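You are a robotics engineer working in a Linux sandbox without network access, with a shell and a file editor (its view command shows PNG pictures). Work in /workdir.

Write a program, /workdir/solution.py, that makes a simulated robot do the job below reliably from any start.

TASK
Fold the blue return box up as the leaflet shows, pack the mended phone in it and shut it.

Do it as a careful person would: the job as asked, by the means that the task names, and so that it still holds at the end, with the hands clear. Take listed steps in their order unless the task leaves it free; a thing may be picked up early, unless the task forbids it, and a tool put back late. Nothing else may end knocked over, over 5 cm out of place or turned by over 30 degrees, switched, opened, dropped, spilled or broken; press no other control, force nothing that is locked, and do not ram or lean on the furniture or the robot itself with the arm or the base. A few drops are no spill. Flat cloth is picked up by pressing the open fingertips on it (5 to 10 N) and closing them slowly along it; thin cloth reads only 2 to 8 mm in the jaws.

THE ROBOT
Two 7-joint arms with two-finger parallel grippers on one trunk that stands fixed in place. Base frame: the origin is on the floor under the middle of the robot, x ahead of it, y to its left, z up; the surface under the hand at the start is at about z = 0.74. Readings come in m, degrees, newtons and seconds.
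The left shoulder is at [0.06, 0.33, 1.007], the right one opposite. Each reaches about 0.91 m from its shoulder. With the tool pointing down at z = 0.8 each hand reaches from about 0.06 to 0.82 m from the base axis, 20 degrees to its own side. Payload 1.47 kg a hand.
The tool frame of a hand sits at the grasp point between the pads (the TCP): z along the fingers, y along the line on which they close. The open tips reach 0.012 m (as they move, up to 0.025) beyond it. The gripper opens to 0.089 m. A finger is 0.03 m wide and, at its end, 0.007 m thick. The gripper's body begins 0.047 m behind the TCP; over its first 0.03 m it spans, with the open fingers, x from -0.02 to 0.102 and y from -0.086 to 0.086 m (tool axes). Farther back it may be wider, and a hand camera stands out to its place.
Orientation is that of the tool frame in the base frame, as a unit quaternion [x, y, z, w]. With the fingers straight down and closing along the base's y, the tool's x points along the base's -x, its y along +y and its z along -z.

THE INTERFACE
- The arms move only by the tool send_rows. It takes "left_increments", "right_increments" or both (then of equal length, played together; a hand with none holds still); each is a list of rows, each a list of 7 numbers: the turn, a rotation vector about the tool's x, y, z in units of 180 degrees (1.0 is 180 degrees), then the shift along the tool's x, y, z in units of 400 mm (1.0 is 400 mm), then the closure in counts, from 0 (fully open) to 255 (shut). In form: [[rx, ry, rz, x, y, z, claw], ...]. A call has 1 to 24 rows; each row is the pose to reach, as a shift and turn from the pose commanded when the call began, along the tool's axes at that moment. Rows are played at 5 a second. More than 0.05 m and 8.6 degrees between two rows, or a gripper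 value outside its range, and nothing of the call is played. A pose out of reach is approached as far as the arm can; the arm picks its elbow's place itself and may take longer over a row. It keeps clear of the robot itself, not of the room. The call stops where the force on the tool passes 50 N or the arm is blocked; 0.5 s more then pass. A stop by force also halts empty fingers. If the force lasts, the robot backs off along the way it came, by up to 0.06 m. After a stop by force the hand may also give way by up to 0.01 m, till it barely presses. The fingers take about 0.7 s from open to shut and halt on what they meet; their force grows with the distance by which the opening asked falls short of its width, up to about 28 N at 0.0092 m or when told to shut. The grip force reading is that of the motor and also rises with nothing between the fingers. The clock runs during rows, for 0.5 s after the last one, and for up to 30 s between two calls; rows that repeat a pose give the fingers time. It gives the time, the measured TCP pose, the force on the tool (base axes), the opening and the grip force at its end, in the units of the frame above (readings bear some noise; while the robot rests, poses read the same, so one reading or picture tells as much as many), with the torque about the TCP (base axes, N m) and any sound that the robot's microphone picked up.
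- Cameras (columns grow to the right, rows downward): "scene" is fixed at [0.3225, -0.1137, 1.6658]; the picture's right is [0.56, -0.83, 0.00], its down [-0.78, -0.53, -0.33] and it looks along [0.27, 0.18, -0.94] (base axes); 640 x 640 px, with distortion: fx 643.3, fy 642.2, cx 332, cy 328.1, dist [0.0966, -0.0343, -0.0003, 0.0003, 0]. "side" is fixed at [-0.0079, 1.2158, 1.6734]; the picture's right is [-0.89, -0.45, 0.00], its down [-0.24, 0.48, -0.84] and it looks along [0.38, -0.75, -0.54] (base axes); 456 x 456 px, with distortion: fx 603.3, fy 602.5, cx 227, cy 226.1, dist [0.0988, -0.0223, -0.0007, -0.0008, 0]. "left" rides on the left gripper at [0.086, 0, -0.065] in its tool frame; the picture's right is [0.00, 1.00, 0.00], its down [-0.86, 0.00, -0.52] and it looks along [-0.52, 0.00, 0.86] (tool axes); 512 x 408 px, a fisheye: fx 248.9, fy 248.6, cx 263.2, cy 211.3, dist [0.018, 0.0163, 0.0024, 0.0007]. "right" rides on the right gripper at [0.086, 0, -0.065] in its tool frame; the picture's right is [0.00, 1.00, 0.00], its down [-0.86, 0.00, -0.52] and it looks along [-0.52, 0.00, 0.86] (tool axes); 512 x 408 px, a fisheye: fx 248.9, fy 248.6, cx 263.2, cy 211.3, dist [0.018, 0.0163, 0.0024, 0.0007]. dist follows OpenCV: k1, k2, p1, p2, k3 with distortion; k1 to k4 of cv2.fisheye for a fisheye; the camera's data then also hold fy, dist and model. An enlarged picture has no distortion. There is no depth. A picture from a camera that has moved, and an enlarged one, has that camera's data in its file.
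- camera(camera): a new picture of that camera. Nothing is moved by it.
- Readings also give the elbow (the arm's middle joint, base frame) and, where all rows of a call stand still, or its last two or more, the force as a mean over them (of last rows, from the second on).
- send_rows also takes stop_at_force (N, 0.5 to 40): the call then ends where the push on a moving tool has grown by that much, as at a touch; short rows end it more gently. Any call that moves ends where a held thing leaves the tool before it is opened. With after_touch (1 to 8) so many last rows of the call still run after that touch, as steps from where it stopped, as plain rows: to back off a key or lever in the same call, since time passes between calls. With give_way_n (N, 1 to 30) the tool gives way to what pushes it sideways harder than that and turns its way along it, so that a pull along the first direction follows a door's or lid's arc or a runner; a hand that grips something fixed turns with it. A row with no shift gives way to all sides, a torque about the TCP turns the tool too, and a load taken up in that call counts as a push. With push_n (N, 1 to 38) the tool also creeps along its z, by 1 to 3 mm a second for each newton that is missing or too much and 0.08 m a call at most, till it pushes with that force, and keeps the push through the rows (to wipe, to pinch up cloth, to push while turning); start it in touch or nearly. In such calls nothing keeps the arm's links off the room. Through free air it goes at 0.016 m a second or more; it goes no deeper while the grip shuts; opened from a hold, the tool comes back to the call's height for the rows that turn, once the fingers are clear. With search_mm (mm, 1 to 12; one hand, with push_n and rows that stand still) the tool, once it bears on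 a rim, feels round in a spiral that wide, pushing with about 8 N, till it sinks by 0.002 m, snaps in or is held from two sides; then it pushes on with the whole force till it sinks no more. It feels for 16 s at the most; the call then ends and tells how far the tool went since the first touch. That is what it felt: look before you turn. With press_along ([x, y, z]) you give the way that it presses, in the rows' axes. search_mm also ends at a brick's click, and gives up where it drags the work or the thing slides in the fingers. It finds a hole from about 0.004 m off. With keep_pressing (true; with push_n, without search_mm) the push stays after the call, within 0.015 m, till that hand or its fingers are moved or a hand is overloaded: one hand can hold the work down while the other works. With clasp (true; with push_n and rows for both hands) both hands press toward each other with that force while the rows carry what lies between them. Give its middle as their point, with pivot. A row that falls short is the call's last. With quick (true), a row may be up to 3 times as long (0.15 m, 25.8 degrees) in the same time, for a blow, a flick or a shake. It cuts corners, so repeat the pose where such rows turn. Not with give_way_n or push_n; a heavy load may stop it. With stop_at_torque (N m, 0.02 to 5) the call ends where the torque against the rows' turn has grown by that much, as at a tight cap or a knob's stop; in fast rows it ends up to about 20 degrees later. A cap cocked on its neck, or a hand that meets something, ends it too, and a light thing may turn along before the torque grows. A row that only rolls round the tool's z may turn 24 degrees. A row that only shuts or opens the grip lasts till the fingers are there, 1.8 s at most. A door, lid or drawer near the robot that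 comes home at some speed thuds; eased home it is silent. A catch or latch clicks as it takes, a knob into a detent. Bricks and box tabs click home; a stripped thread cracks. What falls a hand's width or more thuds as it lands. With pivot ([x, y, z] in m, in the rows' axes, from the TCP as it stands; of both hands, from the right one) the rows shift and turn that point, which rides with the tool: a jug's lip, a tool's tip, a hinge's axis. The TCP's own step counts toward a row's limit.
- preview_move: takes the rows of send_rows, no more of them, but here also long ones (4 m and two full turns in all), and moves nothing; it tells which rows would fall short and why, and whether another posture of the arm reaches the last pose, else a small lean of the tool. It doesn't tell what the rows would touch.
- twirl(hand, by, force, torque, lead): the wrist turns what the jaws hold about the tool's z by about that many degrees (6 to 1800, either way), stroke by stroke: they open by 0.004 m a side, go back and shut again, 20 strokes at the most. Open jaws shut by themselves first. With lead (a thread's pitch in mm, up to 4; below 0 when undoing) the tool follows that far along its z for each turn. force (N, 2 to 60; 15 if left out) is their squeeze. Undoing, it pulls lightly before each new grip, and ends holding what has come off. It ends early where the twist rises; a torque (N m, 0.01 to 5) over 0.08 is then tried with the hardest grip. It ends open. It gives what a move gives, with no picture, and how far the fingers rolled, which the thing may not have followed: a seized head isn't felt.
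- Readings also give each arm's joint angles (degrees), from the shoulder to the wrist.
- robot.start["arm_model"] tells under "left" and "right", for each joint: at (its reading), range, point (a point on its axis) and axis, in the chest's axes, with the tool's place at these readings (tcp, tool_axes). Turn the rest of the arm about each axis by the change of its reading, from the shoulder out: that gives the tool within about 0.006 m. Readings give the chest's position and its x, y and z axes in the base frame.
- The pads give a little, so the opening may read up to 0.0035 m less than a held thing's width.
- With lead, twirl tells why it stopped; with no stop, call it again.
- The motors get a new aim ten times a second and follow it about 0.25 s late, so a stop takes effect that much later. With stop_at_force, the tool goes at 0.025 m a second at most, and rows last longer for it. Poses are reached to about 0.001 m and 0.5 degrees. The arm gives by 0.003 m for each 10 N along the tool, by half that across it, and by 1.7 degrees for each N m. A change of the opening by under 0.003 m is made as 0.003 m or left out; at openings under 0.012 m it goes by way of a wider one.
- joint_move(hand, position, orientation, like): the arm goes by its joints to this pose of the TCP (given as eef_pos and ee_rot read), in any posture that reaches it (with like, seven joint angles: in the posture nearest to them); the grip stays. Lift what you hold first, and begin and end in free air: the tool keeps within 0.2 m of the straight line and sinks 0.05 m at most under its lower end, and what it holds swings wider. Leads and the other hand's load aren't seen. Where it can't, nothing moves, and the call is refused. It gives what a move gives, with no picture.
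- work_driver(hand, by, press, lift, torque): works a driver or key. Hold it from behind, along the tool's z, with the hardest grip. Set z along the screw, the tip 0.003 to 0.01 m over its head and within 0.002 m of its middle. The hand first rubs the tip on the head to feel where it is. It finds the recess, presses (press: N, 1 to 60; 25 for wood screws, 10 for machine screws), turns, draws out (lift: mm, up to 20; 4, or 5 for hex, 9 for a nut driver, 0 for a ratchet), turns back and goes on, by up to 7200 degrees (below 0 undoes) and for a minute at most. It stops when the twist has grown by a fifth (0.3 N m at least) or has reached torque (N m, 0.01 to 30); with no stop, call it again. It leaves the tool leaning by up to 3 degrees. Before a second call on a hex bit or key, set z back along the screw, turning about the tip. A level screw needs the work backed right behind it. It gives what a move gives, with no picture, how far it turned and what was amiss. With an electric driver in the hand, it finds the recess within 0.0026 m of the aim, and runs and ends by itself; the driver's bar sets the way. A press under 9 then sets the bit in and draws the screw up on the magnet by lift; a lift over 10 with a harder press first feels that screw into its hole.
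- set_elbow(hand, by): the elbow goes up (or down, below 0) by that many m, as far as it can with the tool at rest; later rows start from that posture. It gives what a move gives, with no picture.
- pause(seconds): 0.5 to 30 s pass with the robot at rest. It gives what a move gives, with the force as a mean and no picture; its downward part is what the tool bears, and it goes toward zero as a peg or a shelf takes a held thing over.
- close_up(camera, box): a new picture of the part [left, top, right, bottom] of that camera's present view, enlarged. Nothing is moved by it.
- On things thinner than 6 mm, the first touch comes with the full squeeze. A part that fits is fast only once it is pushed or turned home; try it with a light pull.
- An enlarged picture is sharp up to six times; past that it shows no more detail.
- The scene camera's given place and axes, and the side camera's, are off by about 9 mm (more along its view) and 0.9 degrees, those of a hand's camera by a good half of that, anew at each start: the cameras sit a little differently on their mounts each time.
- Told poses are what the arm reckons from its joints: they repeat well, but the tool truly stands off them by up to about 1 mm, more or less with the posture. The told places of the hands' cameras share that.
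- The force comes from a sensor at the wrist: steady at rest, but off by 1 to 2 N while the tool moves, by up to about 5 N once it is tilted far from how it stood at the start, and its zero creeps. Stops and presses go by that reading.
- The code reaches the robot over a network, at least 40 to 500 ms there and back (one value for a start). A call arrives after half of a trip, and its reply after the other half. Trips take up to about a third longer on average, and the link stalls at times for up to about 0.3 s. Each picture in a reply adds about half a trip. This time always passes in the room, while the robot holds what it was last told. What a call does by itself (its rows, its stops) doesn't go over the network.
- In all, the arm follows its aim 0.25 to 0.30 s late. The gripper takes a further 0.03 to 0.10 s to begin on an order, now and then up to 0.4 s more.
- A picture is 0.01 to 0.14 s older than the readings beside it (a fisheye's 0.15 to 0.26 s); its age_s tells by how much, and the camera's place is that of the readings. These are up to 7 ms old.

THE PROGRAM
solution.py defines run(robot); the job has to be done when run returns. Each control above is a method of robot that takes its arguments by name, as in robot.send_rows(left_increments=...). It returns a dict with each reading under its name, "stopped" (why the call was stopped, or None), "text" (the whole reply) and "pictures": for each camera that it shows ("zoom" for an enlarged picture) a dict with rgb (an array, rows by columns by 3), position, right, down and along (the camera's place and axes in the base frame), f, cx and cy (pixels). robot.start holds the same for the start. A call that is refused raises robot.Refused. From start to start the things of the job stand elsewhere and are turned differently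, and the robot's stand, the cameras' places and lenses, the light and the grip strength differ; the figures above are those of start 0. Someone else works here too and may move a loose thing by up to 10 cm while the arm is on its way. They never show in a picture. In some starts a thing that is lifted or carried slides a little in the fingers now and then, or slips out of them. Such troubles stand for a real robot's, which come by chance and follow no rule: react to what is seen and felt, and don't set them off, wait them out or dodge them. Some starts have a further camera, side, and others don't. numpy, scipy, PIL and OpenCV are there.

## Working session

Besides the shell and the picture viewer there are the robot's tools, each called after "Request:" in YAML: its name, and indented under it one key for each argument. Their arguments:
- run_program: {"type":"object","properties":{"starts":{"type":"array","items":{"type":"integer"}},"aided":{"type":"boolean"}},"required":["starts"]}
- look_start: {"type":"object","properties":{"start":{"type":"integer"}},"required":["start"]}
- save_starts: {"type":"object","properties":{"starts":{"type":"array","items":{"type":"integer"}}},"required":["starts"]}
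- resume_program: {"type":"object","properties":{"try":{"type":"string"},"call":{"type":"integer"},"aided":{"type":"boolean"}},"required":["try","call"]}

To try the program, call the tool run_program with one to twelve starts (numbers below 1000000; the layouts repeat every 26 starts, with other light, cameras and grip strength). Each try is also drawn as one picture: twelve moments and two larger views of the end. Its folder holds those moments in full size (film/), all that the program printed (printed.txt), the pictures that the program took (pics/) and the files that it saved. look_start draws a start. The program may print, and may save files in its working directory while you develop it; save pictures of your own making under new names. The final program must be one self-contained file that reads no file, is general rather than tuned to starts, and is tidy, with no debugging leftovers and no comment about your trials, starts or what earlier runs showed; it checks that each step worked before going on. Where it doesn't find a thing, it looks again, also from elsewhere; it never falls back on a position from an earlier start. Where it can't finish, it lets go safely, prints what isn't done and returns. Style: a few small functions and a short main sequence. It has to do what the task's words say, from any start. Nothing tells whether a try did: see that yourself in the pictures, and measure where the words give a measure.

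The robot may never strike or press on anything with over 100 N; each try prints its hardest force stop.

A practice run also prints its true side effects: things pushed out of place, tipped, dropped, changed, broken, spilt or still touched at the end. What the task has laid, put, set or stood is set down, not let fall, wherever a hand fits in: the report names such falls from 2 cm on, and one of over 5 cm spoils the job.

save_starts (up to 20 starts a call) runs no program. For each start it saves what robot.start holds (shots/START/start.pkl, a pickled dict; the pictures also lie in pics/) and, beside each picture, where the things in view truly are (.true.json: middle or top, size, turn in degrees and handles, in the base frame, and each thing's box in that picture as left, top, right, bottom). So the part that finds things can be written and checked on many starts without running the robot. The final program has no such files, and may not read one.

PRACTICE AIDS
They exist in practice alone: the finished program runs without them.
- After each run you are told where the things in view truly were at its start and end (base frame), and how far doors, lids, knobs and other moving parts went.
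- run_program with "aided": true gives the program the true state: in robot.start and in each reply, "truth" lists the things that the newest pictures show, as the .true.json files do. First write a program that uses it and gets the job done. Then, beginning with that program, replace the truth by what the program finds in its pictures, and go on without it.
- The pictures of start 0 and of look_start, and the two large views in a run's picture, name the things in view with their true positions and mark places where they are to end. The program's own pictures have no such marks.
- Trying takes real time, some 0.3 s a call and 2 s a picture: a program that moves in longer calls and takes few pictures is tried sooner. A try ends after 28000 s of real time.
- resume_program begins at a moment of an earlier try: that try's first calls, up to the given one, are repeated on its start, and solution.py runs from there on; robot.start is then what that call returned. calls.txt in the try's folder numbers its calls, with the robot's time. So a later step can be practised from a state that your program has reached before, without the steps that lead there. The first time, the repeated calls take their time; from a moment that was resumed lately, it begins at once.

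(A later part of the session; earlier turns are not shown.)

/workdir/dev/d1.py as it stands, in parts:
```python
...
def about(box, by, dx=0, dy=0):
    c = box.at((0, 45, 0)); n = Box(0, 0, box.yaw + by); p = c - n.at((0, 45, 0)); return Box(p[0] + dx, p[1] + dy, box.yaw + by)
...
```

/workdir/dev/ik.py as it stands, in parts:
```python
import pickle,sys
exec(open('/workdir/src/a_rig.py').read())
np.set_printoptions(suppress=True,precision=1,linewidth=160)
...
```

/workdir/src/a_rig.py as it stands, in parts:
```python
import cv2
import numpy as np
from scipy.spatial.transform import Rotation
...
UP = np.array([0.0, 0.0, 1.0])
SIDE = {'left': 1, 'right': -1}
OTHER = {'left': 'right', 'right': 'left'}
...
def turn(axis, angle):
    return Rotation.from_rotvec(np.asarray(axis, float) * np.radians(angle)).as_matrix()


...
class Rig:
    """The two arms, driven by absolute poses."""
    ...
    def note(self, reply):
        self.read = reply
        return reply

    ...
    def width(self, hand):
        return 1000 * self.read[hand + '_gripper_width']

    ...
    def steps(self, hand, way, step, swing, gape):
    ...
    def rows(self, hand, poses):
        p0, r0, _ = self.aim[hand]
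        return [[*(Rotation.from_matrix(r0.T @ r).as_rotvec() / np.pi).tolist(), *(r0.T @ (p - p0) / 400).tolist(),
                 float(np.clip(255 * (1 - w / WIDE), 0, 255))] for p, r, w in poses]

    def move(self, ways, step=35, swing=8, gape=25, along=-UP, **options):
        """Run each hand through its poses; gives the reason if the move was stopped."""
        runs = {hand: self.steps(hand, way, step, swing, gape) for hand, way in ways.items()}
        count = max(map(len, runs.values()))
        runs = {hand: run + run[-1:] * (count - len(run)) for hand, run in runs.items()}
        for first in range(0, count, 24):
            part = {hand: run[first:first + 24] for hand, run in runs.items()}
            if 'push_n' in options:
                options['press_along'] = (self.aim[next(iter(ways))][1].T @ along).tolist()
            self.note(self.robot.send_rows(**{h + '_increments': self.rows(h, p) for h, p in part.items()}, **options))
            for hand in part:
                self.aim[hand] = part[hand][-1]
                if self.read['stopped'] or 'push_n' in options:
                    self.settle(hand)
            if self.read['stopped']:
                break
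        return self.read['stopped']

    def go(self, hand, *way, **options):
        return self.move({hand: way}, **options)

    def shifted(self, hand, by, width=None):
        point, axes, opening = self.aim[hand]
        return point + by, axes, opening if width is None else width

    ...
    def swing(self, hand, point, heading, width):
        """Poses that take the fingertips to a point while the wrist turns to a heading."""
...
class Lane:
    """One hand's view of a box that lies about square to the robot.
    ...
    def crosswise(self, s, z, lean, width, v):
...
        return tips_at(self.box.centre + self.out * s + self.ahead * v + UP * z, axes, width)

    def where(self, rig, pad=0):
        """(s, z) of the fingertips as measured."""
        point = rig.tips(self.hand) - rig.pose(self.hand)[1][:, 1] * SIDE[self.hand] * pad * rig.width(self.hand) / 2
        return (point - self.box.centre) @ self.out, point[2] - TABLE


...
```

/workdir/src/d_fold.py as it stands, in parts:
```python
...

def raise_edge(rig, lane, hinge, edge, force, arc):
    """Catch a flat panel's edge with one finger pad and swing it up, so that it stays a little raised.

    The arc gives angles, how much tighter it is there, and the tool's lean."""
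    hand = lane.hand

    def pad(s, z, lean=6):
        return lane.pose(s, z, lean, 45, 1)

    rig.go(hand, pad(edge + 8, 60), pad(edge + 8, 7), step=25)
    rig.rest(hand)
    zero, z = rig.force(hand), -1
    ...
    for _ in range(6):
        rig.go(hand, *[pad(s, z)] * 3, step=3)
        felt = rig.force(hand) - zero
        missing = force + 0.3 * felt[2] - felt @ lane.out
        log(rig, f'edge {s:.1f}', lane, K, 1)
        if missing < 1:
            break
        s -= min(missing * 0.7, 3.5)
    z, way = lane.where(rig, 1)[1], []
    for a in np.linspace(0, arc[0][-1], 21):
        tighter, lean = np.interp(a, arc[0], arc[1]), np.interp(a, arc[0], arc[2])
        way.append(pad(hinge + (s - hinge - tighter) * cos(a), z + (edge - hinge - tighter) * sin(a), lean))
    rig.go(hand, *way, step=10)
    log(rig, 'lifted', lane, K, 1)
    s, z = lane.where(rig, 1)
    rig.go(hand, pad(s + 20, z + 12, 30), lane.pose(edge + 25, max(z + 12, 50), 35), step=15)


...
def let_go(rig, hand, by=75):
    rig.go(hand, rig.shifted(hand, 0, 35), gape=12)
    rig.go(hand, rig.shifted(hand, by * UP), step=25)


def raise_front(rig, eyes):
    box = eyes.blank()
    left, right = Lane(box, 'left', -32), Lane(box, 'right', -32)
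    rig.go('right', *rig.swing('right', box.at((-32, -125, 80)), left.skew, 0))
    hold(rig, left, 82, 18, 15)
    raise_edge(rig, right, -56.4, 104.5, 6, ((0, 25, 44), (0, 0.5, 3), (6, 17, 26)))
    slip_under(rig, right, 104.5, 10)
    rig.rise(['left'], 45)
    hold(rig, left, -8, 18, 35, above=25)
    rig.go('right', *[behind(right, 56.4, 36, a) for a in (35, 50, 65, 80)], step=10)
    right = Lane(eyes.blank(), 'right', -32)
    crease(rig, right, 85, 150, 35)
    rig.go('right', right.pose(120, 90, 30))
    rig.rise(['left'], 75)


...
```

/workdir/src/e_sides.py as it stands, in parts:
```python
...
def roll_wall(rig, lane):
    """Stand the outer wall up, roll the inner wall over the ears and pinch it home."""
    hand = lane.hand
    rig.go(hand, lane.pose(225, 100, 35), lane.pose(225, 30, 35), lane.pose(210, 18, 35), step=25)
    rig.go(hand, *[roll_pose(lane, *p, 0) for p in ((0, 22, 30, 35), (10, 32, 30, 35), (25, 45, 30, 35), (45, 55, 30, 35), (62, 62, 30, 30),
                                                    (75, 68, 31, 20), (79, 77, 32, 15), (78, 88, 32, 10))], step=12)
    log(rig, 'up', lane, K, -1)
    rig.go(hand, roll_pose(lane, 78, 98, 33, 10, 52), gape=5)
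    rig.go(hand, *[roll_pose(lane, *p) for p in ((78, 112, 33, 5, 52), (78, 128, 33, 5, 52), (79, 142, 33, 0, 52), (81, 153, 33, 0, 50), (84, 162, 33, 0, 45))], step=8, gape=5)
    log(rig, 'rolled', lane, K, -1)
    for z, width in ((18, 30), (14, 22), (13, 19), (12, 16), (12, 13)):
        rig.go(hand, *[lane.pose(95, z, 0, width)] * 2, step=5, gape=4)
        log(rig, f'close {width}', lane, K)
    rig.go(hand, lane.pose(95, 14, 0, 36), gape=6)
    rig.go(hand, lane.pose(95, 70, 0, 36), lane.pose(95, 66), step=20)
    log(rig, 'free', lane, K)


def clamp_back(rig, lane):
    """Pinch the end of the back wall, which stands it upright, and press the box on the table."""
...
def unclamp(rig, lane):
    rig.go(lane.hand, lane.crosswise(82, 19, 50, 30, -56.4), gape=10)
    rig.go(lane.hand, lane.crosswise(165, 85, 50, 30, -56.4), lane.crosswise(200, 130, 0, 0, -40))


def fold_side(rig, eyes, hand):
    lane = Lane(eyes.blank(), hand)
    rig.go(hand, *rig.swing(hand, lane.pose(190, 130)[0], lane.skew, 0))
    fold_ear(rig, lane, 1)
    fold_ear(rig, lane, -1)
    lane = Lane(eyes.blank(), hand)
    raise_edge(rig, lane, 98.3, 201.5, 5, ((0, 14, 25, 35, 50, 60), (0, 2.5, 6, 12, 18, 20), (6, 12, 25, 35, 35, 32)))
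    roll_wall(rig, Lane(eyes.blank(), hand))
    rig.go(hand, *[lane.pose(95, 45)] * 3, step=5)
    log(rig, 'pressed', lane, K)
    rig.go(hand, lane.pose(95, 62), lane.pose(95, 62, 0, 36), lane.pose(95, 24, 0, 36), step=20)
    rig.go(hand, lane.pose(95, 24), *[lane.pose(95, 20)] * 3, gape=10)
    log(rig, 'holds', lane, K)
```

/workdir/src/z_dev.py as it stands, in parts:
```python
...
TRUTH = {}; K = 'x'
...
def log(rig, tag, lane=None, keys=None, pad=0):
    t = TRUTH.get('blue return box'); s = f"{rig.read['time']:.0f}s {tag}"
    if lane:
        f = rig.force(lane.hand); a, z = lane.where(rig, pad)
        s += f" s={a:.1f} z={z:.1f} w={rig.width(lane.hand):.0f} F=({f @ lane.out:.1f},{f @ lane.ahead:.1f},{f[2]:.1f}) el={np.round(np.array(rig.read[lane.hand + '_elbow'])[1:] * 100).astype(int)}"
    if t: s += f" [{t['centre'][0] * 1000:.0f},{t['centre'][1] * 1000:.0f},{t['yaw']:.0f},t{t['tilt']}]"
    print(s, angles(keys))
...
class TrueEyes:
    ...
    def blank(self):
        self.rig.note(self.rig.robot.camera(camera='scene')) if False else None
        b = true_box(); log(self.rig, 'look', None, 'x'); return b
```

```bash
cd /workdir; python3 - <<'EOF'
s=open('src/a_rig.py').read()
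old=s[s.index("    def move(self"):s.index("    def go(self")]
new='''    def move(self, ways, step=35, swing=8, gape=25, along=-UP, laden=False, **options):
        """Run each hand through its poses; gives the reason if the move was stopped.

        Card that snaps away from the pads is reported as lost; that stops only a laden move."""
        while True:
            runs = {hand: self.steps(hand, way, step, swing, gape) for hand, way in ways.items()}
            count = done = min(max(map(len, runs.values())), 24)
            part = {hand: (run + run[-1:] * count)[:count] for hand, run in runs.items()}
            if 'push_n' in options:
                options['press_along'] = (self.aim[next(iter(ways))][1].T @ along).tolist()
            stop = self.note(self.robot.send_rows(**{h + '_increments': self.rows(h, p) for h, p in part.items()}, **options))['stopped']
            for hand in part:
                self.aim[hand] = part[hand][-1]
            if stop and 'left the tool' in stop and not laden:
                done, stop = int(re.search(r'row (\\d+)', stop).group(1)), None
            if self.read['stopped'] or 'push_n' in options:
                for hand in part:
                    self.aim[hand] = (*self.pose(hand), part[hand][done - 1][2])
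            if stop or not self.read['stopped'] and all(len(run) <= done for run in runs.values()):
                return stop
            ways = {hand: run[done:] or run[-1:] for hand, run in runs.items()}

'''
s=s.replace(old,new).replace("import cv2\n","import re\n\nimport cv2\n")
s=s.replace("""    def where(self""","""    def tilted(self, pose, angle, about=(-56.4, 49.8)):
        \"\"\"A pose swung toward the robot about a hinge that runs along s through (v, z).\"\"\"
        hinge, axes = self.box.centre + self.ahead * about[0] + UP * about[1], turn(np.cross(self.ahead, UP), angle)
        return hinge + axes @ (pose[0] - hinge), axes @ pose[1], pose[2]

    def where(self""")
open('src/a_rig.py','w').write(s)

s=open('src/d_fold.py').read()
s=s.replace("def raise_edge(rig, lane, hinge, edge, force, arc):","def raise_edge(rig, lane, edge, force, path):").replace("The arc gives angles, how much tighter it is there, and the tool's lean.","The path gives how far inward and upward the pad goes, and the tool's lean.")
i=s.index("    z, way = lane.where(rig, 1)[1], []"); j=s.index("    log(rig, 'lifted'")
s=s[:i]+"""    z = lane.where(rig, 1)[1]
    rig.go(hand, *[pad(s - inward, z + up, lean) for inward, up, lean in path], step=7)
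"""+s[j:]
s=s.replace("raise_edge(rig, right, -56.4, 104.5, 6, ((0, 25, 44), (0, 0.5, 3), (6, 17, 26)))","raise_edge(rig, right, 104.5, 6, ((3, 28, 10), (10.5, 55, 15), (23, 80, 19), (35, 96, 23), (48, 110, 26)))")
open('src/d_fold.py','w').write(s)

s=open('src/e_sides.py').read()
s=s.replace("raise_edge(rig, lane, 98.3, 201.5, 5, ((0, 14, 25, 35, 50, 60), (0, 2.5, 6, 12, 18, 20), (6, 12, 25, 35, 35, 32)))","raise_edge(rig, lane, 201.5, 5, ((2, 10, 9), (6.5, 20, 13), (14, 30, 22), (25, 40, 32), (37, 50, 35), (49, 60, 35), (62, 70, 32)))")
i=s.index("    for z, width in ((18, 30)"); j=s.index("    rig.go(hand, lane.pose(95, 14, 0, 36), gape=6)")
s=s[:i]+'''    rig.go(hand, lane.pose(95, 19, 0, 30), lane.pose(95, 18, 0, 12), step=5, gape=3)
    log(rig, 'closing', lane, K)
    rig.go(hand, lane.pose(95, 18), *[lane.pose(95, 14)] * 3, step=3)
    log(rig, 'closed', lane, K)
'''+s[j:].replace("lane.pose(95, 14, 0, 36), gape=6","lane.pose(95, 18, 0, 36), gape=6")
open('src/e_sides.py','w').write(s)

s=open('src/f_pack.py').read()
s='''

def take_flap(rig, lane, tilt, height):
    """Pinch the leaning lid from above, this far up from its hinge."""
    def pose(s, d, width):
        return lane.tilted(lane.crosswise(s, 49.8 + d, 20, width, -56.4), tilt)

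    rig.go(lane.hand, *rig.swing(lane.hand, lane.pose(110, 240, v=-110)[0], lane.skew - 90 * SIDE[lane.hand], 70))
    rig.go(lane.hand, pose(60, 185, 70), pose(35, height, 70), step=25)
    log(rig, 'astride', lane, K)
    rig.go(lane.hand, pose(35, height, 0), gape=10)
    log(rig, f'lid held {rig.width(lane.hand):.1f}', lane, K)
    return pose(35, height, 0)


def drop_flap(rig, hand):
    rig.go(hand, rig.shifted(hand, 0, 50), gape=10)
    rig.go(hand, rig.shifted(hand, -75 * rig.aim[hand][1][:, 2]), step=25)


def fold_wing(rig, lane, tilt):
    def pose(s, inward, d=64):
        return lane.tilted(lane.pose(87 + s, 49.8 + d, 45, v=inward - 56.4), tilt)

    hand = lane.hand
    rig.go(hand, *rig.swing(hand, lane.pose(200, 190, v=-80)[0], lane.skew, 0))
    rig.go(hand, pose(75, -35, 80), pose(26, -32), step=25)
    path = ((26, -5), (24, 10), (17, 24), (6, 33), (-8, 35), (-18, 35), (-25, 34))
    rig.go(hand, *[pose(*p) for p in path], step=10)
    log(rig, 'wing', lane, K)
    rig.note(rig.robot.pause(seconds=10))
    rig.go(hand, *[pose(*p) for p in path[:2:-1]], pose(30, 33), pose(80, 33, 90), step=12)
    log(rig, 'off', lane, K)


def hold_side(rig, lane):
    """Pinch a finished side wall and press it on the table."""
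    rig.go(lane.hand, *rig.swing(lane.hand, lane.pose(95, 110)[0], lane.skew, 36))
    rig.go(lane.hand, lane.pose(95, 24, 0, 36), step=20)
    rig.go(lane.hand, lane.pose(95, 24), *[lane.pose(95, 20)] * 3, gape=10)
    log(rig, 'holds', lane, K)


def bend_flap(rig, lane, tilt):
    """Lay the lid back by its flap, which bends the flap forward."""
    held = lane.tilted(take_flap(rig, lane, tilt, 122), -tilt)

    def pose(lid, flap):
        return lane.tilted(lane.tilted(held, -flap, (-56.4, 159.4)), lid)

    for a, b in ((0, 0.3), (0.3, 0.6), (0.6, 1)):
        rig.go(lane.hand, *[pose(tilt + k * (68 - tilt), 105 * k) for k in np.linspace(a, b, 5)[1:]], step=12)
        log(rig, 'flap', lane, K); log(rig, '  holder', Lane(lane.box, OTHER[lane.hand]), 'x')
    rig.note(rig.robot.pause(seconds=6))
    rig.go(lane.hand, pose(60, 88), pose(52, 72), pose(43, 55), step=12)
    drop_flap(rig, lane.hand)
    log(rig, 'flap free', lane, K)
'''+s
open('src/f_pack.py','w').write(s)
EOF
cat > dev/x2.py <<'EOF'
def run(robot):
    global K
    rig = Rig(robot); eyes = TrueEyes(rig)
    K = 'fw bw l lfe lbe low lwt liw'
    left = Lane(eyes.blank(), 'left')
    clamp_back(rig, left)
    let_go(rig, 'right', 110)
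    fold_side(rig, eyes, 'right')
    unclamp(rig, left); K = 'fw bw l rfe rbe row rwt riw'
    fold_side(rig, eyes, 'left')
    K = 'bw l tf llw rlw'
    let_go(rig, 'right', 110); let_go(rig, 'left', 110)
    for hand in SIDE:
        box = eyes.blank(); tilt = -TRUTH['lid']['now']
        take_flap(rig, Lane(box, OTHER[hand]), tilt, 100)
        fold_wing(rig, Lane(box, hand), tilt)
        drop_flap(rig, OTHER[hand])
    box = eyes.blank(); tilt = -TRUTH['lid']['now']
    hold_side(rig, Lane(box, 'right'))
    bend_flap(rig, Lane(box, 'left'), tilt)
EOF
./mk.sh dev/x2.py; awk '$2>158 && $2<165' runs/055_start6/calls.txt
```

```text
70 160.9 s send_rows
71 164.2 s send_rows
```

Request:
resume_program:
  try: "055_start6"
  call: 70
  aided: true

```text
start 6: the program ran to its end; ended at 462 s after 103 calls; force stops 0; side effects: return box left side is still touched; return box left inner is still touched; picture: runs/056_start6/film.png
truly, at the start (base frame, m): blue return box middle [0.458, 0.104, 0.741], turned -96.0 degrees; mended phone middle [0.56, -0.242, 0.748], turned 41.0 degrees; blue return box inside top [0.462, 0.104, 0.743], turned -96.0 degrees; blue return box left inner wall middle [0.475, 0.28, 0.741], turned to 0.0 degrees (shut 90.0, open 0.0); blue return box left wall top middle [0.473, 0.253, 0.741], turned to 0.0 degrees (shut 90.0, open 0.0); blue return box left outer wall middle [0.47, 0.226, 0.741], turned to 0.0 degrees (shut 90.0, open 0.0); blue return box left back ear middle [0.548, 0.215, 0.741], turned to 0.0 degrees (shut 90.0, open 0.0); blue return box right inner wall middle [0.44, -0.072, 0.741], turned to 0.0 degrees (shut 90.0, open 0.0); blue return box left front ear middle [0.391, 0.231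, 0.741], turned to -0.0 degrees (shut 90.0, open 0.0); blue return box left lid wing middle [0.629, 0.192, 0.741], turned to 0.0 degrees (shut 90.0, open 0.0); blue return box right wall top middle [0.443, -0.045, 0.741], turned to 0.0 degrees (shut 90.0, open 0.0); blue return box right outer wall middle [0.445, -0.018, 0.741], turned to 0.0 degrees (shut 90.0, open 0.0); blue return box back wall middle [0.538, 0.096, 0.741], turned to -0.0 degrees (shut 90.0, open 0.0); blue return box right front ear middle [0.367, -0.007, 0.741], turned to -0.0 degrees (shut 90.0, open 0.0); blue return box right back ear middle [0.525, -0.022, 0.741], turned to 0.0 degrees (shut 90.0, open 0.0); blue return box front wall middle [0.378, 0.112, 0.741], turned to 0.0 degrees (shut 90.0, open 0.0)
truly, at the end (base frame, m): blue return box middle [0.498, 0.087, 0.742], turned 91.0 degrees; mended phone middle [0.56, -0.242, 0.748], turned 41.0 degrees; blue return box inside top [0.494, 0.087, 0.743], turned 91.0 degrees; blue return box left wall top middle [0.499, -0.008, 0.79], turned to 83.1 degrees (shut 90.0, open 0.0); blue return box left inner wall middle [0.5, -0.005, 0.767], turned to 97.4 degrees (shut 90.0, open 0.0); blue return box left outer wall middle [0.5, -0.011, 0.766], turned to 89.6 degrees (shut 90.0, open 0.0); blue return box left front ear middle [0.531, -0.007, 0.765], turned to 89.5 degrees (shut 90.0, open 0.0); blue return box left back ear middle [0.467, -0.008, 0.765], turned to 89.5 degrees (shut 90.0, open 0.0); blue return box left lid wing middle [0.422, -0.002, 0.845], turned to 87.0 degrees (shut 90.0, open 0.0); blue return box tuck flap middle [0.379, 0.085, 0.897], turned to 49.3 degrees (shut 90.0, open 0.0); blue return box front wall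 middle [0.554, 0.088, 0.766], turned to 90.7 degrees (shut 90.0, open 0.0); blue return box back wall middle [0.441, 0.086, 0.766], turned to 89.2 degrees (shut 90.0, open 0.0); blue return box right lid wing middle [0.418, 0.174, 0.845], turned to 86.1 degrees (shut 90.0, open 0.0); blue return box lid middle [0.408, 0.086, 0.833], turned to -35.6 degrees (shut 90.0, open 0.0); blue return box right front ear middle [0.528, 0.185, 0.765], turned to 83.8 degrees (shut 90.0, open 0.0); blue return box right back ear middle [0.464, 0.185, 0.765], turned to 82.7 degrees (shut 90.0, open 0.0)
truly, parts that move: blue return box left inner wall turns from 90 (shut) to 0 (open) degrees: 0 at the start, 0 to 100.5 on the way, 97.4 at the end; blue return box left wall top turns from 90 (shut) to 0 (open) degrees: 0 at the start, 0 to 98.5 on the way, 83.1 at the end; blue return box left outer wall turns from 90 (shut) to 0 (open) degrees: 0 at the start, 0 to 90.5 on the way, 89.6 at the end; blue return box left back ear turns from 90 (shut) to 0 (open) degrees: 0 at the start, -0.8 to 147.8 on the way, 89.5 at the end; blue return box right inner wall turns from 90 (shut) to 0 (open) degrees: 0 at the start, 0 to 82 on the way, 47.5 at the end; blue return box left front ear turns from 90 (shut) to 0 (open) degrees: -0 at the start, -27.7 to 142.8 on the way, 89.5 at the end; blue return box left lid wing turns from 90 (shut) to 0 (open) degrees: 0 at the start, 0 to 147.4 on the way, 87 at the end; blue return box right wall top turns from 90 (shut) to 0 (open) degrees: 0 at the start, 0 to 100.9 on the way, 56.8 at the end
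9 bw=89 l=-26 rfe=89 rbe=89 row=89 rwt=84 riw=81
335s closed s=94.2 z=19.3 w=18 F=(0.1,-5.1,14.7) el=[ 33 127] [502,72,91,t0] fw=89 bw=89 l=-26 rfe=89 rbe=89 row=89 rwt=83 riw=82
340s free s=96.1 z=66.2 w=0 F=(0.2,0.3,0.4) el=[ 33 128] [501,71,91,t0] fw=89 bw=89 l=-26 rfe=85 rbe=86 row=50 rwt=55 riw=48
343s pressed s=94.4 z=50.2 w=0 F=(0.7,-3.7,12.4) el=[ 33 128] [502,70,91,t0] fw=89 bw=89 l=-26 rfe=85 rbe=85 row=48 rwt=65 riw=57
348s holds s=93.9 z=24.3 w=3 F=(-0.8,-4.0,12.1) el=[ 33 127] [503,69,91,t0] fw=91 bw=89 l=-26 rfe=90 rbe=90 row=8 rwt=89 riw=73
356s look [502,84,91,t0] 
362s astride s=34.3 z=140.8 w=70 F=(-0.1,-0.7,0.2) el=[-29 130] [502,84,91,t0] bw=90 l=-25 tf=-0 llw=0 rlw=-11
366s lid held 2.8 s=34.6 z=140.4 w=3 F=(0.0,0.0,0.2) el=[-29 130] [501,84,91,t0] bw=90 l=-25 tf=-0 llw=0 rlw=-11
374s wing s=63.1 z=122.5 w=0 F=(2.7,1.2,0.3) el=[ 33 130] [501,83,91,t1] bw=90 l=-25 tf=1 llw=0 rlw=144
388s off s=167.8 z=144.7 w=0 F=(0.4,0.3,0.3) el=[ 34 130] [501,84,91,t0] bw=90 l=-25 tf=0 llw=0 rlw=86
392s look [501,84,91,t0] 
397s astride s=34.9 z=140.5 w=70 F=(0.1,0.2,0.2) el=[ 36 130] [501,84,91,t0] bw=90 l=-25 tf=0 llw=0 rlw=86
401s lid held 2.8 s=35.0 z=139.9 w=3 F=(0.4,0.5,-0.1) el=[ 36 130] [501,84,91,t0] bw=90 l=-25 tf=-0 llw=0 rlw=86
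411s wing s=62.5 z=122.8 w=0 F=(1.8,0.4,0.9) el=[-29 130] [502,86,91,t1] bw=90 l=-25 tf=1 llw=146 rlw=86
424s off s=167.0 z=145.1 w=0 F=(-0.2,0.0,0.2) el=[-33 131] [500,85,91,t0] bw=90 l=-25 tf=0 llw=88 rlw=86
429s look [500,85,91,t0] 
436s holds s=94.4 z=23.4 w=10 F=(1.1,-1.0,6.1) el=[-24 124] [497,86,91,t0] bw=90 l=-25 tf=0 llw=86 rlw=86
439s astride s=35.6 z=160.3 w=70 F=(0.7,0.5,0.5) el=[ 37 129] [497,87,91,t0] bw=90 l=-25 tf=0 llw=86 rlw=86
444s lid held 3.1 s=35.2 z=159.5 w=3 F=(-1.0,-0.5,-0.7) el=[ 37 129] [499,88,91,t1] bw=90 l=-24 tf=-0 llw=86 rlw=86
446s flap s=35.9 z=151.9 w=3 F=(1.9,1.8,2.9) el=[ 36 129] [496,89,92,t1] bw=87 l=-29 tf=25 llw=87 rlw=86
446s   holder s=92.7 z=23.2 w=10 F=(-1.4,-2.3,5.7) el=[-24 124] [496,89,92,t1] 
447s flap s=35.8 z=135.1 w=3 F=(2.7,-3.2,7.9) el=[ 33 131] [497,88,91,t0] bw=87 l=-42 tf=58 llw=87 rlw=86
447s   holder s=93.6 z=23.1 w=10 F=(-1.0,-1.4,5.7) el=[-24 124] [497,88,91,t0] 
448s flap s=35.8 z=103.4 w=3 F=(2.2,-4.6,6.1) el=[ 30 129] [499,87,91,t1] bw=88 l=-62 tf=102 llw=87 rlw=86
448s   holder s=94.5 z=23.4 w=10 F=(-0.2,-0.1,5.8) el=[-24 124] [499,87,91,t1] 
462s flap free s=62.1 z=213.0 w=50 F=(0.3,0.2,0.2) el=[ 34 130] [498,87,91,t0] bw=89 l=-36 tf=49 llw=87 rlw=86
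```

```bash
cd /workdir; ls; ls src dev; wc -l src/*; cat src/a_rig.py
```

```text
__pycache__
dev
mk.sh
pics
runs
shots
solution.py
src
src_v1
start0
dev:
all0.png
all1.png
all2.png
cam.py
d1.py
d2.py
e1.py
e2.py
e3.py
e4.py
e5.py
e6.py
film.py
geo.py
h1.py
ik.py
ik2.py
l1.py
l2.py
l3.py
lib.py
mont.py
o1.py
ortho.png
p1.py
room.py
v.png
w1.py
w2.py
w3.py
w4.py
w5.py
w6.py
w7.py
w8.py
wall.py
x1.py
x2.py
x3.py

src:
a_rig.py
c_place.py
d_fold.py
e_sides.py
f_pack.py
z_dev.py
  204 src/a_rig.py
   37 src/c_place.py
  134 src/d_fold.py
   72 src/e_sides.py
   84 src/f_pack.py
   46 src/z_dev.py
  577 total
import re

import cv2
import numpy as np
from scipy.spatial.transform import Rotation

TABLE = 740.0                      # all lengths are in mm, all angles in degrees
UP = np.array([0.0, 0.0, 1.0])
SIDE = {'left': 1, 'right': -1}
OTHER = {'left': 'right', 'right': 'left'}
WIDE = 88.8


class Trouble(Exception):
    """A step did not work and cannot be made good."""


def sin(a):
    return np.sin(np.radians(a))


def cos(a):
    return np.cos(np.radians(a))


def wrap(a, period=360):
    return (a + period / 2) % period - period / 2


def turn(axis, angle):
    return Rotation.from_rotvec(np.asarray(axis, float) * np.radians(angle)).as_matrix()


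def pointing_down(heading):
    """Tool axes with the fingers down and the hand camera toward this heading."""
    return turn(UP, heading) @ np.diag([1.0, -1.0, -1.0])


def reach(width):
    """How far the fingertips stand beyond the TCP at this opening."""
    return np.interp(width, [0, 10, 20, 40, 60, 75, WIDE], [24.6, 25.1, 25.2, 24.1, 20.9, 16.8, 12.1])


def tips_at(point, axes, width):
    """The pose (TCP, axes, opening) with the middle of the fingertips at this point."""
    return np.asarray(point, float) - axes[:, 2] * reach(width), axes, width


class Rig:
    """The two arms, driven by absolute poses."""

    def __init__(self, robot):
        self.robot, self.aim = robot, {}
        self.note(robot.start)
        for hand in SIDE:
            self.aim[hand] = (*self.pose(hand), self.width(hand) * (self.width(hand) > 2))

    def note(self, reply):
        self.read = reply
        return reply

    def pose(self, hand):
        return 1000 * np.array(self.read[hand + '_eef_pos']), Rotation.from_quat(self.read[hand + '_ee_rot']).as_matrix()

    def width(self, hand):
        return 1000 * self.read[hand + '_gripper_width']

    def force(self, hand):
        return np.array(self.read[hand + '_ft_force'])

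    def tips(self, hand):
        point, axes = self.pose(hand)
        return point + axes[:, 2] * reach(self.width(hand))

    def settle(self, hand):
        self.aim[hand] = (*self.pose(hand), self.aim[hand][2])

    def steps(self, hand, way, step, swing, gape):
        out, (p0, r0, w0) = [], self.aim[hand]
        for p, r, w in way:
            spin = Rotation.from_matrix(r0.T @ r).as_rotvec()
            n = int(max(np.linalg.norm(p - p0) / step, np.degrees(np.linalg.norm(spin)) / swing, abs(w - w0) / gape)) + 1
            out += [(p0 + (p - p0) * k, r0 @ Rotation.from_rotvec(spin * k).as_matrix(), w0 + (w - w0) * k)
                    for k in np.arange(1, n + 1) / n]
            p0, r0, w0 = p, r, w
        return out

    def rows(self, hand, poses):
        p0, r0, _ = self.aim[hand]
        return [[*(Rotation.from_matrix(r0.T @ r).as_rotvec() / np.pi).tolist(), *(r0.T @ (p - p0) / 400).tolist(),
                 float(np.clip(255 * (1 - w / WIDE), 0, 255))] for p, r, w in poses]

    def move(self, ways, step=35, swing=8, gape=25, along=-UP, laden=False, **options):
        """Run each hand through its poses; gives the reason if the move was stopped.

        Card that snaps away from the pads is reported as lost; that stops only a laden move."""
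        while True:
            runs = {hand: self.steps(hand, way, step, swing, gape) for hand, way in ways.items()}
            count = done = min(max(map(len, runs.values())), 24)
            part = {hand: (run + run[-1:] * count)[:count] for hand, run in runs.items()}
            if 'push_n' in options:
                options['press_along'] = (self.aim[next(iter(ways))][1].T @ along).tolist()
            stop = self.note(self.robot.send_rows(**{h + '_increments': self.rows(h, p) for h, p in part.items()}, **options))['stopped']
            for hand in part:
                self.aim[hand] = part[hand][-1]
            if stop and 'left the tool' in stop and not laden:
                done, stop = int(re.search(r'row (\d+)', stop).group(1)), None
            if self.read['stopped'] or 'push_n' in options:
                for hand in part:
                    self.aim[hand] = (*self.pose(hand), part[hand][done - 1][2])
            if stop or not self.read['stopped'] and all(len(run) <= done for run in runs.values()):
                return stop
            ways = {hand: run[done:] or run[-1:] for hand, run in runs.items()}

    def go(self, hand, *way, **options):
        return self.move({hand: way}, **options)

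    def shifted(self, hand, by, width=None):
        point, axes, opening = self.aim[hand]
        return point + by, axes, opening if width is None else width

    def rest(self, hand):
        """Stand still in free air for a steady reading."""
        self.go(hand, *[self.aim[hand]] * 2)
        self.settle(hand)

    def rise(self, hands, by):
        """Lift the hands off whatever they press on."""
        ways = {hand: [self.shifted(hand, UP * by)] for hand in hands}
        for _ in range(2):
            self.move(ways, step=20)
            for hand in hands:
                self.settle(hand)

    def heading(self, hand):
        """Where the hand camera points, counted along the wrist's free range."""
        axes = self.aim[hand][1]
        upright = Rotation.align_vectors([-UP], [axes[:, 2]])[0].apply(axes[:, 0])
        middle = -20 * SIDE[hand]
        return middle + wrap(np.degrees(np.arctan2(upright[1], upright[0])) - middle)

    def swing(self, hand, point, heading, width):
        """Poses that take the fingertips to a point while the wrist turns to a heading."""
        start, begin = self.aim[hand][0], self.heading(hand)
        goal = tips_at(point, pointing_down(heading), width)[0]
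        n = int(abs(heading - begin) / 45) + 1
        return [(start + (goal - start) * k, pointing_down(begin + (heading - begin) * k), width)
                for k in np.arange(1, n + 1) / n]


class Box:
    """The box's frame: the middle of its floor on the table, x along its length, y toward the lid."""

    def __init__(self, x, y, yaw):
        self.centre, self.yaw, self.axes = np.array([x, y, TABLE]), yaw, turn(UP, yaw)

    def at(self, points):
        return self.centre + np.asarray(points, float) @ self.axes.T

    def local(self, points):
        return (np.asarray(points, float) - self.centre) @ self.axes


class Lane:
    """One hand's view of a box that lies about square to the robot.

    s runs from the box's middle out to the hand's own side, v away from the robot and z up."""

    def __init__(self, box, hand, v=0):
        self.box, self.hand, self.v = box, hand, v
        self.skew = wrap(box.yaw, 90)
        self.ahead = turn(UP, self.skew)[:, 0]
        self.out = SIDE[hand] * turn(UP, self.skew)[:, 1]

    def pose(self, s, z, lean=0, width=0, pad=0, v=None, pitch=0):
        """Fingertips at (s, z), the tool leaning outward; pad +1 or -1 puts the outer or inner pad there."""
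        axes = turn(np.cross(UP, self.ahead), pitch) @ turn(np.cross(UP, self.out), lean) @ pointing_down(self.skew)
        across = -axes[:, 1] * SIDE[self.hand]
        point = self.box.centre + self.out * s + self.ahead * (self.v if v is None else v) + UP * z
        return tips_at(point - across * pad * width / 2, axes, width)

    def crosswise(self, s, z, lean, width, v):
        """Like pose, with the jaws closing along v and the hand camera inward."""
        axes = turn(np.cross(UP, self.out), lean) @ pointing_down(self.skew - 90 * SIDE[self.hand])
        return tips_at(self.box.centre + self.out * s + self.ahead * v + UP * z, axes, width)

    def tilted(self, pose, angle, about=(-56.4, 49.8)):
        """A pose swung toward the robot about a hinge that runs along s through (v, z)."""
        hinge, axes = self.box.centre + self.ahead * about[0] + UP * about[1], turn(np.cross(self.ahead, UP), angle)
        return hinge + axes @ (pose[0] - hinge), axes @ pose[1], pose[2]

    def where(self, rig, pad=0):
        """(s, z) of the fingertips as measured."""
        point = rig.tips(self.hand) - rig.pose(self.hand)[1][:, 1] * SIDE[self.hand] * pad * rig.width(self.hand) / 2
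        return (point - self.box.centre) @ self.out, point[2] - TABLE


def park(rig, hand):
    """Bring a hand to its own side, high up, with the elbow up and the wrist in mid range."""
    point, axes, _ = tips_at([450, 230 * SIDE[hand], TABLE + 230], pointing_down(0), 0)
    like = np.array([-35, -10, 10, 125, 0, 65, -20]) * [SIDE[hand], 1, SIDE[hand], 1, 1, 1, SIDE[hand]]
    rig.note(rig.robot.joint_move(hand=hand, position=(point / 1000).tolist(), like=like.tolist(),
                                  orientation=Rotation.from_matrix(axes).as_quat().tolist()))
    rig.settle(hand)
```

```bash
cd /workdir; cat src/c_place.py src/d_fold.py
```

```text
HALF_OUTLINE = [(0, -93.5), (8, -96.5), (11, -104.5), (96.5, -104.5), (122, -100), (149, -87), (149, -56), (201.5, -51.5),
                (201.5, 51.5), (149, 56), (149, 87), (122, 100), (96.5, 104.7), (88, 105), (99, 112), (110, 123), (128, 156),
                (128, 197), (88, 211), (83.5, 214.3), (83.5, 240), (80, 250), (71, 257.5), (61, 260)]
OUTLINE = np.array(HALF_OUTLINE + [(-x, y) for x, y in HALF_OUTLINE[:0:-1]], np.float32)
MIDDLE = np.array([0.0, 45.0, 0.0])


def stroke(rig, box, by, shift):
    """Press two fingertips on the flat blank and turn and slide it about its middle."""
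    middle, arms = box.at(MIDDLE), {}
    for hand in SIDE:
        outward = SIDE[hand] * turn(UP, -by / 2)[:, 1]
        radius = next(r for r in range(125, 0, -5)
                      if cv2.pointPolygonTest(OUTLINE, box.local(middle + r * outward)[:2].tolist(), True) > 24)
        arms[hand] = radius * outward

    def pose(hand, k, z):
        return tips_at(middle + k * shift + turn(UP, k * by) @ arms[hand] + UP * z, pointing_down((k - 0.5) * by), 0)

    rig.move({hand: [pose(hand, 0, 45), pose(hand, 0, 10)] for hand in SIDE})
    rig.move({hand: [pose(hand, 0, -3)] * 3 for hand in SIDE}, step=4)
    log(rig, f'stroke {by:.0f} {shift} F={rig.force("left")[2]:.1f} {rig.force("right")[2]:.1f}', None, 'x')
    rig.move({hand: [pose(hand, k, -3) for k in np.linspace(0, 1, 9)[1:]] + [pose(hand, 1, -3), pose(hand, 1, 45)] for hand in SIDE}, step=15)


def square_up(rig, eyes):
    """Bring the flat blank in front of the robot with its lid to the left."""
    spot = np.array([np.clip(500, eyes.edge + 140, eyes.edge + 190), 70, TABLE])
    for _ in range(14):
        box = eyes.blank()
        by, shift = wrap(-box.yaw), spot - box.at(MIDDLE)
        if abs(by) < 5 and np.linalg.norm(shift) < 18:
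            return box
        if np.linalg.norm(shift) > 45:
            by = 0
        stroke(rig, box, np.clip(1.25 * by, -66, 66), 1.15 * shift)
    raise Trouble('the blank could not be slid into place')
def hold(rig, lane, s, force=16, lean=30, v=None, above=9):
    """Keep the card pressed on the table with shut fingertips."""
    hand = lane.hand
    rig.go(hand, lane.pose(s, 75, lean, v=v), lane.pose(s, above, lean, v=v))
    toward = np.array([60, 330 * SIDE[hand], 0]) - rig.tips(hand) * [1, 1, 0]
    if above > 9:
        rig.go(hand, *[rig.aim[hand]] * 8, push_n=force / 2)
    rig.go(hand, *[rig.aim[hand]] * 9, push_n=force, keep_pressing=True, along=0.4 * toward / np.linalg.norm(toward) - UP)
    log(rig, 'hold', lane, K)


def raise_edge(rig, lane, edge, force, path):
    """Catch a flat panel's edge with one finger pad and swing it up, so that it stays a little raised.

    The path gives how far inward and upward the pad goes, and the tool's lean."""
    hand = lane.hand

    def pad(s, z, lean=6):
        return lane.pose(s, z, lean, 45, 1)

    rig.go(hand, pad(edge + 8, 60), pad(edge + 8, 7), step=25)
    rig.rest(hand)
    zero, z = rig.force(hand), -1
    for _ in range(6):
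        rig.go(hand, *[pad(edge + 8, z)] * 3, step=4)
        excess = (rig.force(hand) - zero)[2] - 3
        log(rig, f'table {z:.1f}', lane, K, 1)
        if abs(excess) < 1.5:
            break
        z += excess / 2
    s = edge - force / 2
    for _ in range(6):
        rig.go(hand, *[pad(s, z)] * 3, step=3)
        felt = rig.force(hand) - zero
        missing = force + 0.3 * felt[2] - felt @ lane.out
        log(rig, f'edge {s:.1f}', lane, K, 1)
        if missing < 1:
            break
        s -= min(missing * 0.7, 3.5)
    z = lane.where(rig, 1)[1]
    rig.go(hand, *[pad(s - inward, z + up, lean) for inward, up, lean in path], step=7)
    log(rig, 'lifted', lane, K, 1)
    s, z = lane.where(rig, 1)
    rig.go(hand, pad(s + 20, z + 12, 30), lane.pose(edge + 25, max(z + 12, 50), 35), step=15)


def slip_under(rig, lane, edge, depth=8, lean=35):
    """Put the shut fingertips under a raised edge."""
    rig.go(lane.hand, lane.pose(edge + 25, 55, lean), lane.pose(edge + 20, 18, lean), step=20)
    rig.settle(lane.hand)
    rig.go(lane.hand, lane.pose(edge + 18, 6, lean), step=10)
    log(rig, 'rest', lane, K)
    rig.go(lane.hand, lane.pose(edge - depth, 6, lean), step=8)


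def behind(lane, hinge, radius, angle, lean=35, base=1.5):
    """The pose in which the shut fingertips bear on the outside of a panel that stands at this angle."""
    return lane.pose(hinge + radius * cos(angle) + 1.5 * sin(angle) + 6.5 * cos(lean),
                     base + radius * sin(angle) - 1.5 * cos(angle) - 6.5 * sin(lean), lean)


def crease(rig, lane, begin, angle, lean, radius=36):
    """Push a long wall over to this angle, let the fold set, and back away."""
    hand, goal = lane.hand, behind(lane, 56.4, radius, angle, lean)
    rig.go(hand, *[behind(lane, 56.4, radius, a, lean) for a in np.linspace(begin, angle, 10)], goal, step=10)
    for _ in range(4):
        log(rig, 'over', lane, K); log(rig, '  holder', Lane(lane.box, OTHER[hand]), 'x')
        lag = goal[0] - rig.pose(hand)[0]
        if np.linalg.norm(lag) < 1.2:
            break
        rig.go(hand, *[rig.shifted(hand, lag)] * 2, step=4)
    rig.note(rig.robot.pause(seconds=12))
    log(rig, 'held', lane, K)
    rig.go(hand, *[behind(lane, 56.4, radius, a, lean) for a in (angle, 125, 105, 90)], lane.pose(112, 35, lean), step=12)
    log(rig, 'off', lane, K)


def pinch_wall(rig, hand, box, grip, heading):
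    """Take an upright wall from above at this point of the box."""
    rig.go(hand, *rig.swing(hand, box.at(grip) + 60 * UP, heading, 45))
    rig.go(hand, tips_at(box.at(grip), pointing_down(heading), 45), step=20)
    rig.go(hand, tips_at(box.at(grip), pointing_down(heading), 0), gape=12)
    log(rig, f'pinched {rig.width(hand):.1f}', None, K)


def swivel(rig, hand, box, goal):
    """Slide and turn the box to the goal by the wall that the hand holds."""
    by, (point, axes, _) = wrap(goal.yaw - box.yaw), rig.aim[hand]
    rig.go(hand, *[(box.centre + k * (goal.centre - box.centre) + turn(UP, k * by) @ (point - box.centre), turn(UP, k * by) @ axes, 0)
                   for k in np.linspace(0, 1, 13)[1:]], step=25)
    log(rig, 'swivelled', None, K)


def let_go(rig, hand, by=75):
    rig.go(hand, rig.shifted(hand, 0, 35), gape=12)
    rig.go(hand, rig.shifted(hand, by * UP), step=25)


def raise_front(rig, eyes):
    box = eyes.blank()
    left, right = Lane(box, 'left', -32), Lane(box, 'right', -32)
    rig.go('right', *rig.swing('right', box.at((-32, -125, 80)), left.skew, 0))
    hold(rig, left, 82, 18, 15)
    raise_edge(rig, right, 104.5, 6, ((3, 28, 10), (10.5, 55, 15), (23, 80, 19), (35, 96, 23), (48, 110, 26)))
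    slip_under(rig, right, 104.5, 10)
    rig.rise(['left'], 45)
    hold(rig, left, -8, 18, 35, above=25)
    rig.go('right', *[behind(right, 56.4, 36, a) for a in (35, 50, 65, 80)], step=10)
    right = Lane(eyes.blank(), 'right', -32)
    crease(rig, right, 85, 150, 35)
    rig.go('right', right.pose(120, 90, 30))
    rig.rise(['left'], 75)


def raise_back(rig, eyes):
    box = eyes.blank()
    left, right = Lane(box, 'left', -15), Lane(box, 'right', -15)
    rig.go('left', left.pose(120, 130, 30), left.pose(290, 120, 35))
    log(rig, 'free', left, K)
    rig.go('right', right.pose(15, 100, 15))
    hold(rig, right, 16, 17, 15, above=25)
    left = Lane(eyes.blank(), 'left', -15)
    slip_under(rig, left, 260, 14, 45)
    log(rig, 'under', left, K)
    for part in ((8, 15, 22, 30), (40, 50, 60), (70, 80, 88)):
        rig.go('left', *[behind(left, 56.4, np.interp(a, [60, 88], [186, 165]), a, np.interp(a, [20, 88], [50, 50])) for a in part], step=25)
        log(rig, 'lid up', left, K)
    left = Lane(eyes.blank(), 'left', -15)
    rig.go('left', behind(left, 56.4, 39, 88, 48), step=12)
    log(rig, 'down', left, K)
    crease(rig, left, 90, 138, 48, 39)
    rig.go('left', left.pose(230, 45, 48), left.pose(270, 120, 20), step=25)
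    rig.rise(['right'], 90)
    log(rig, 'done', left, K)
```

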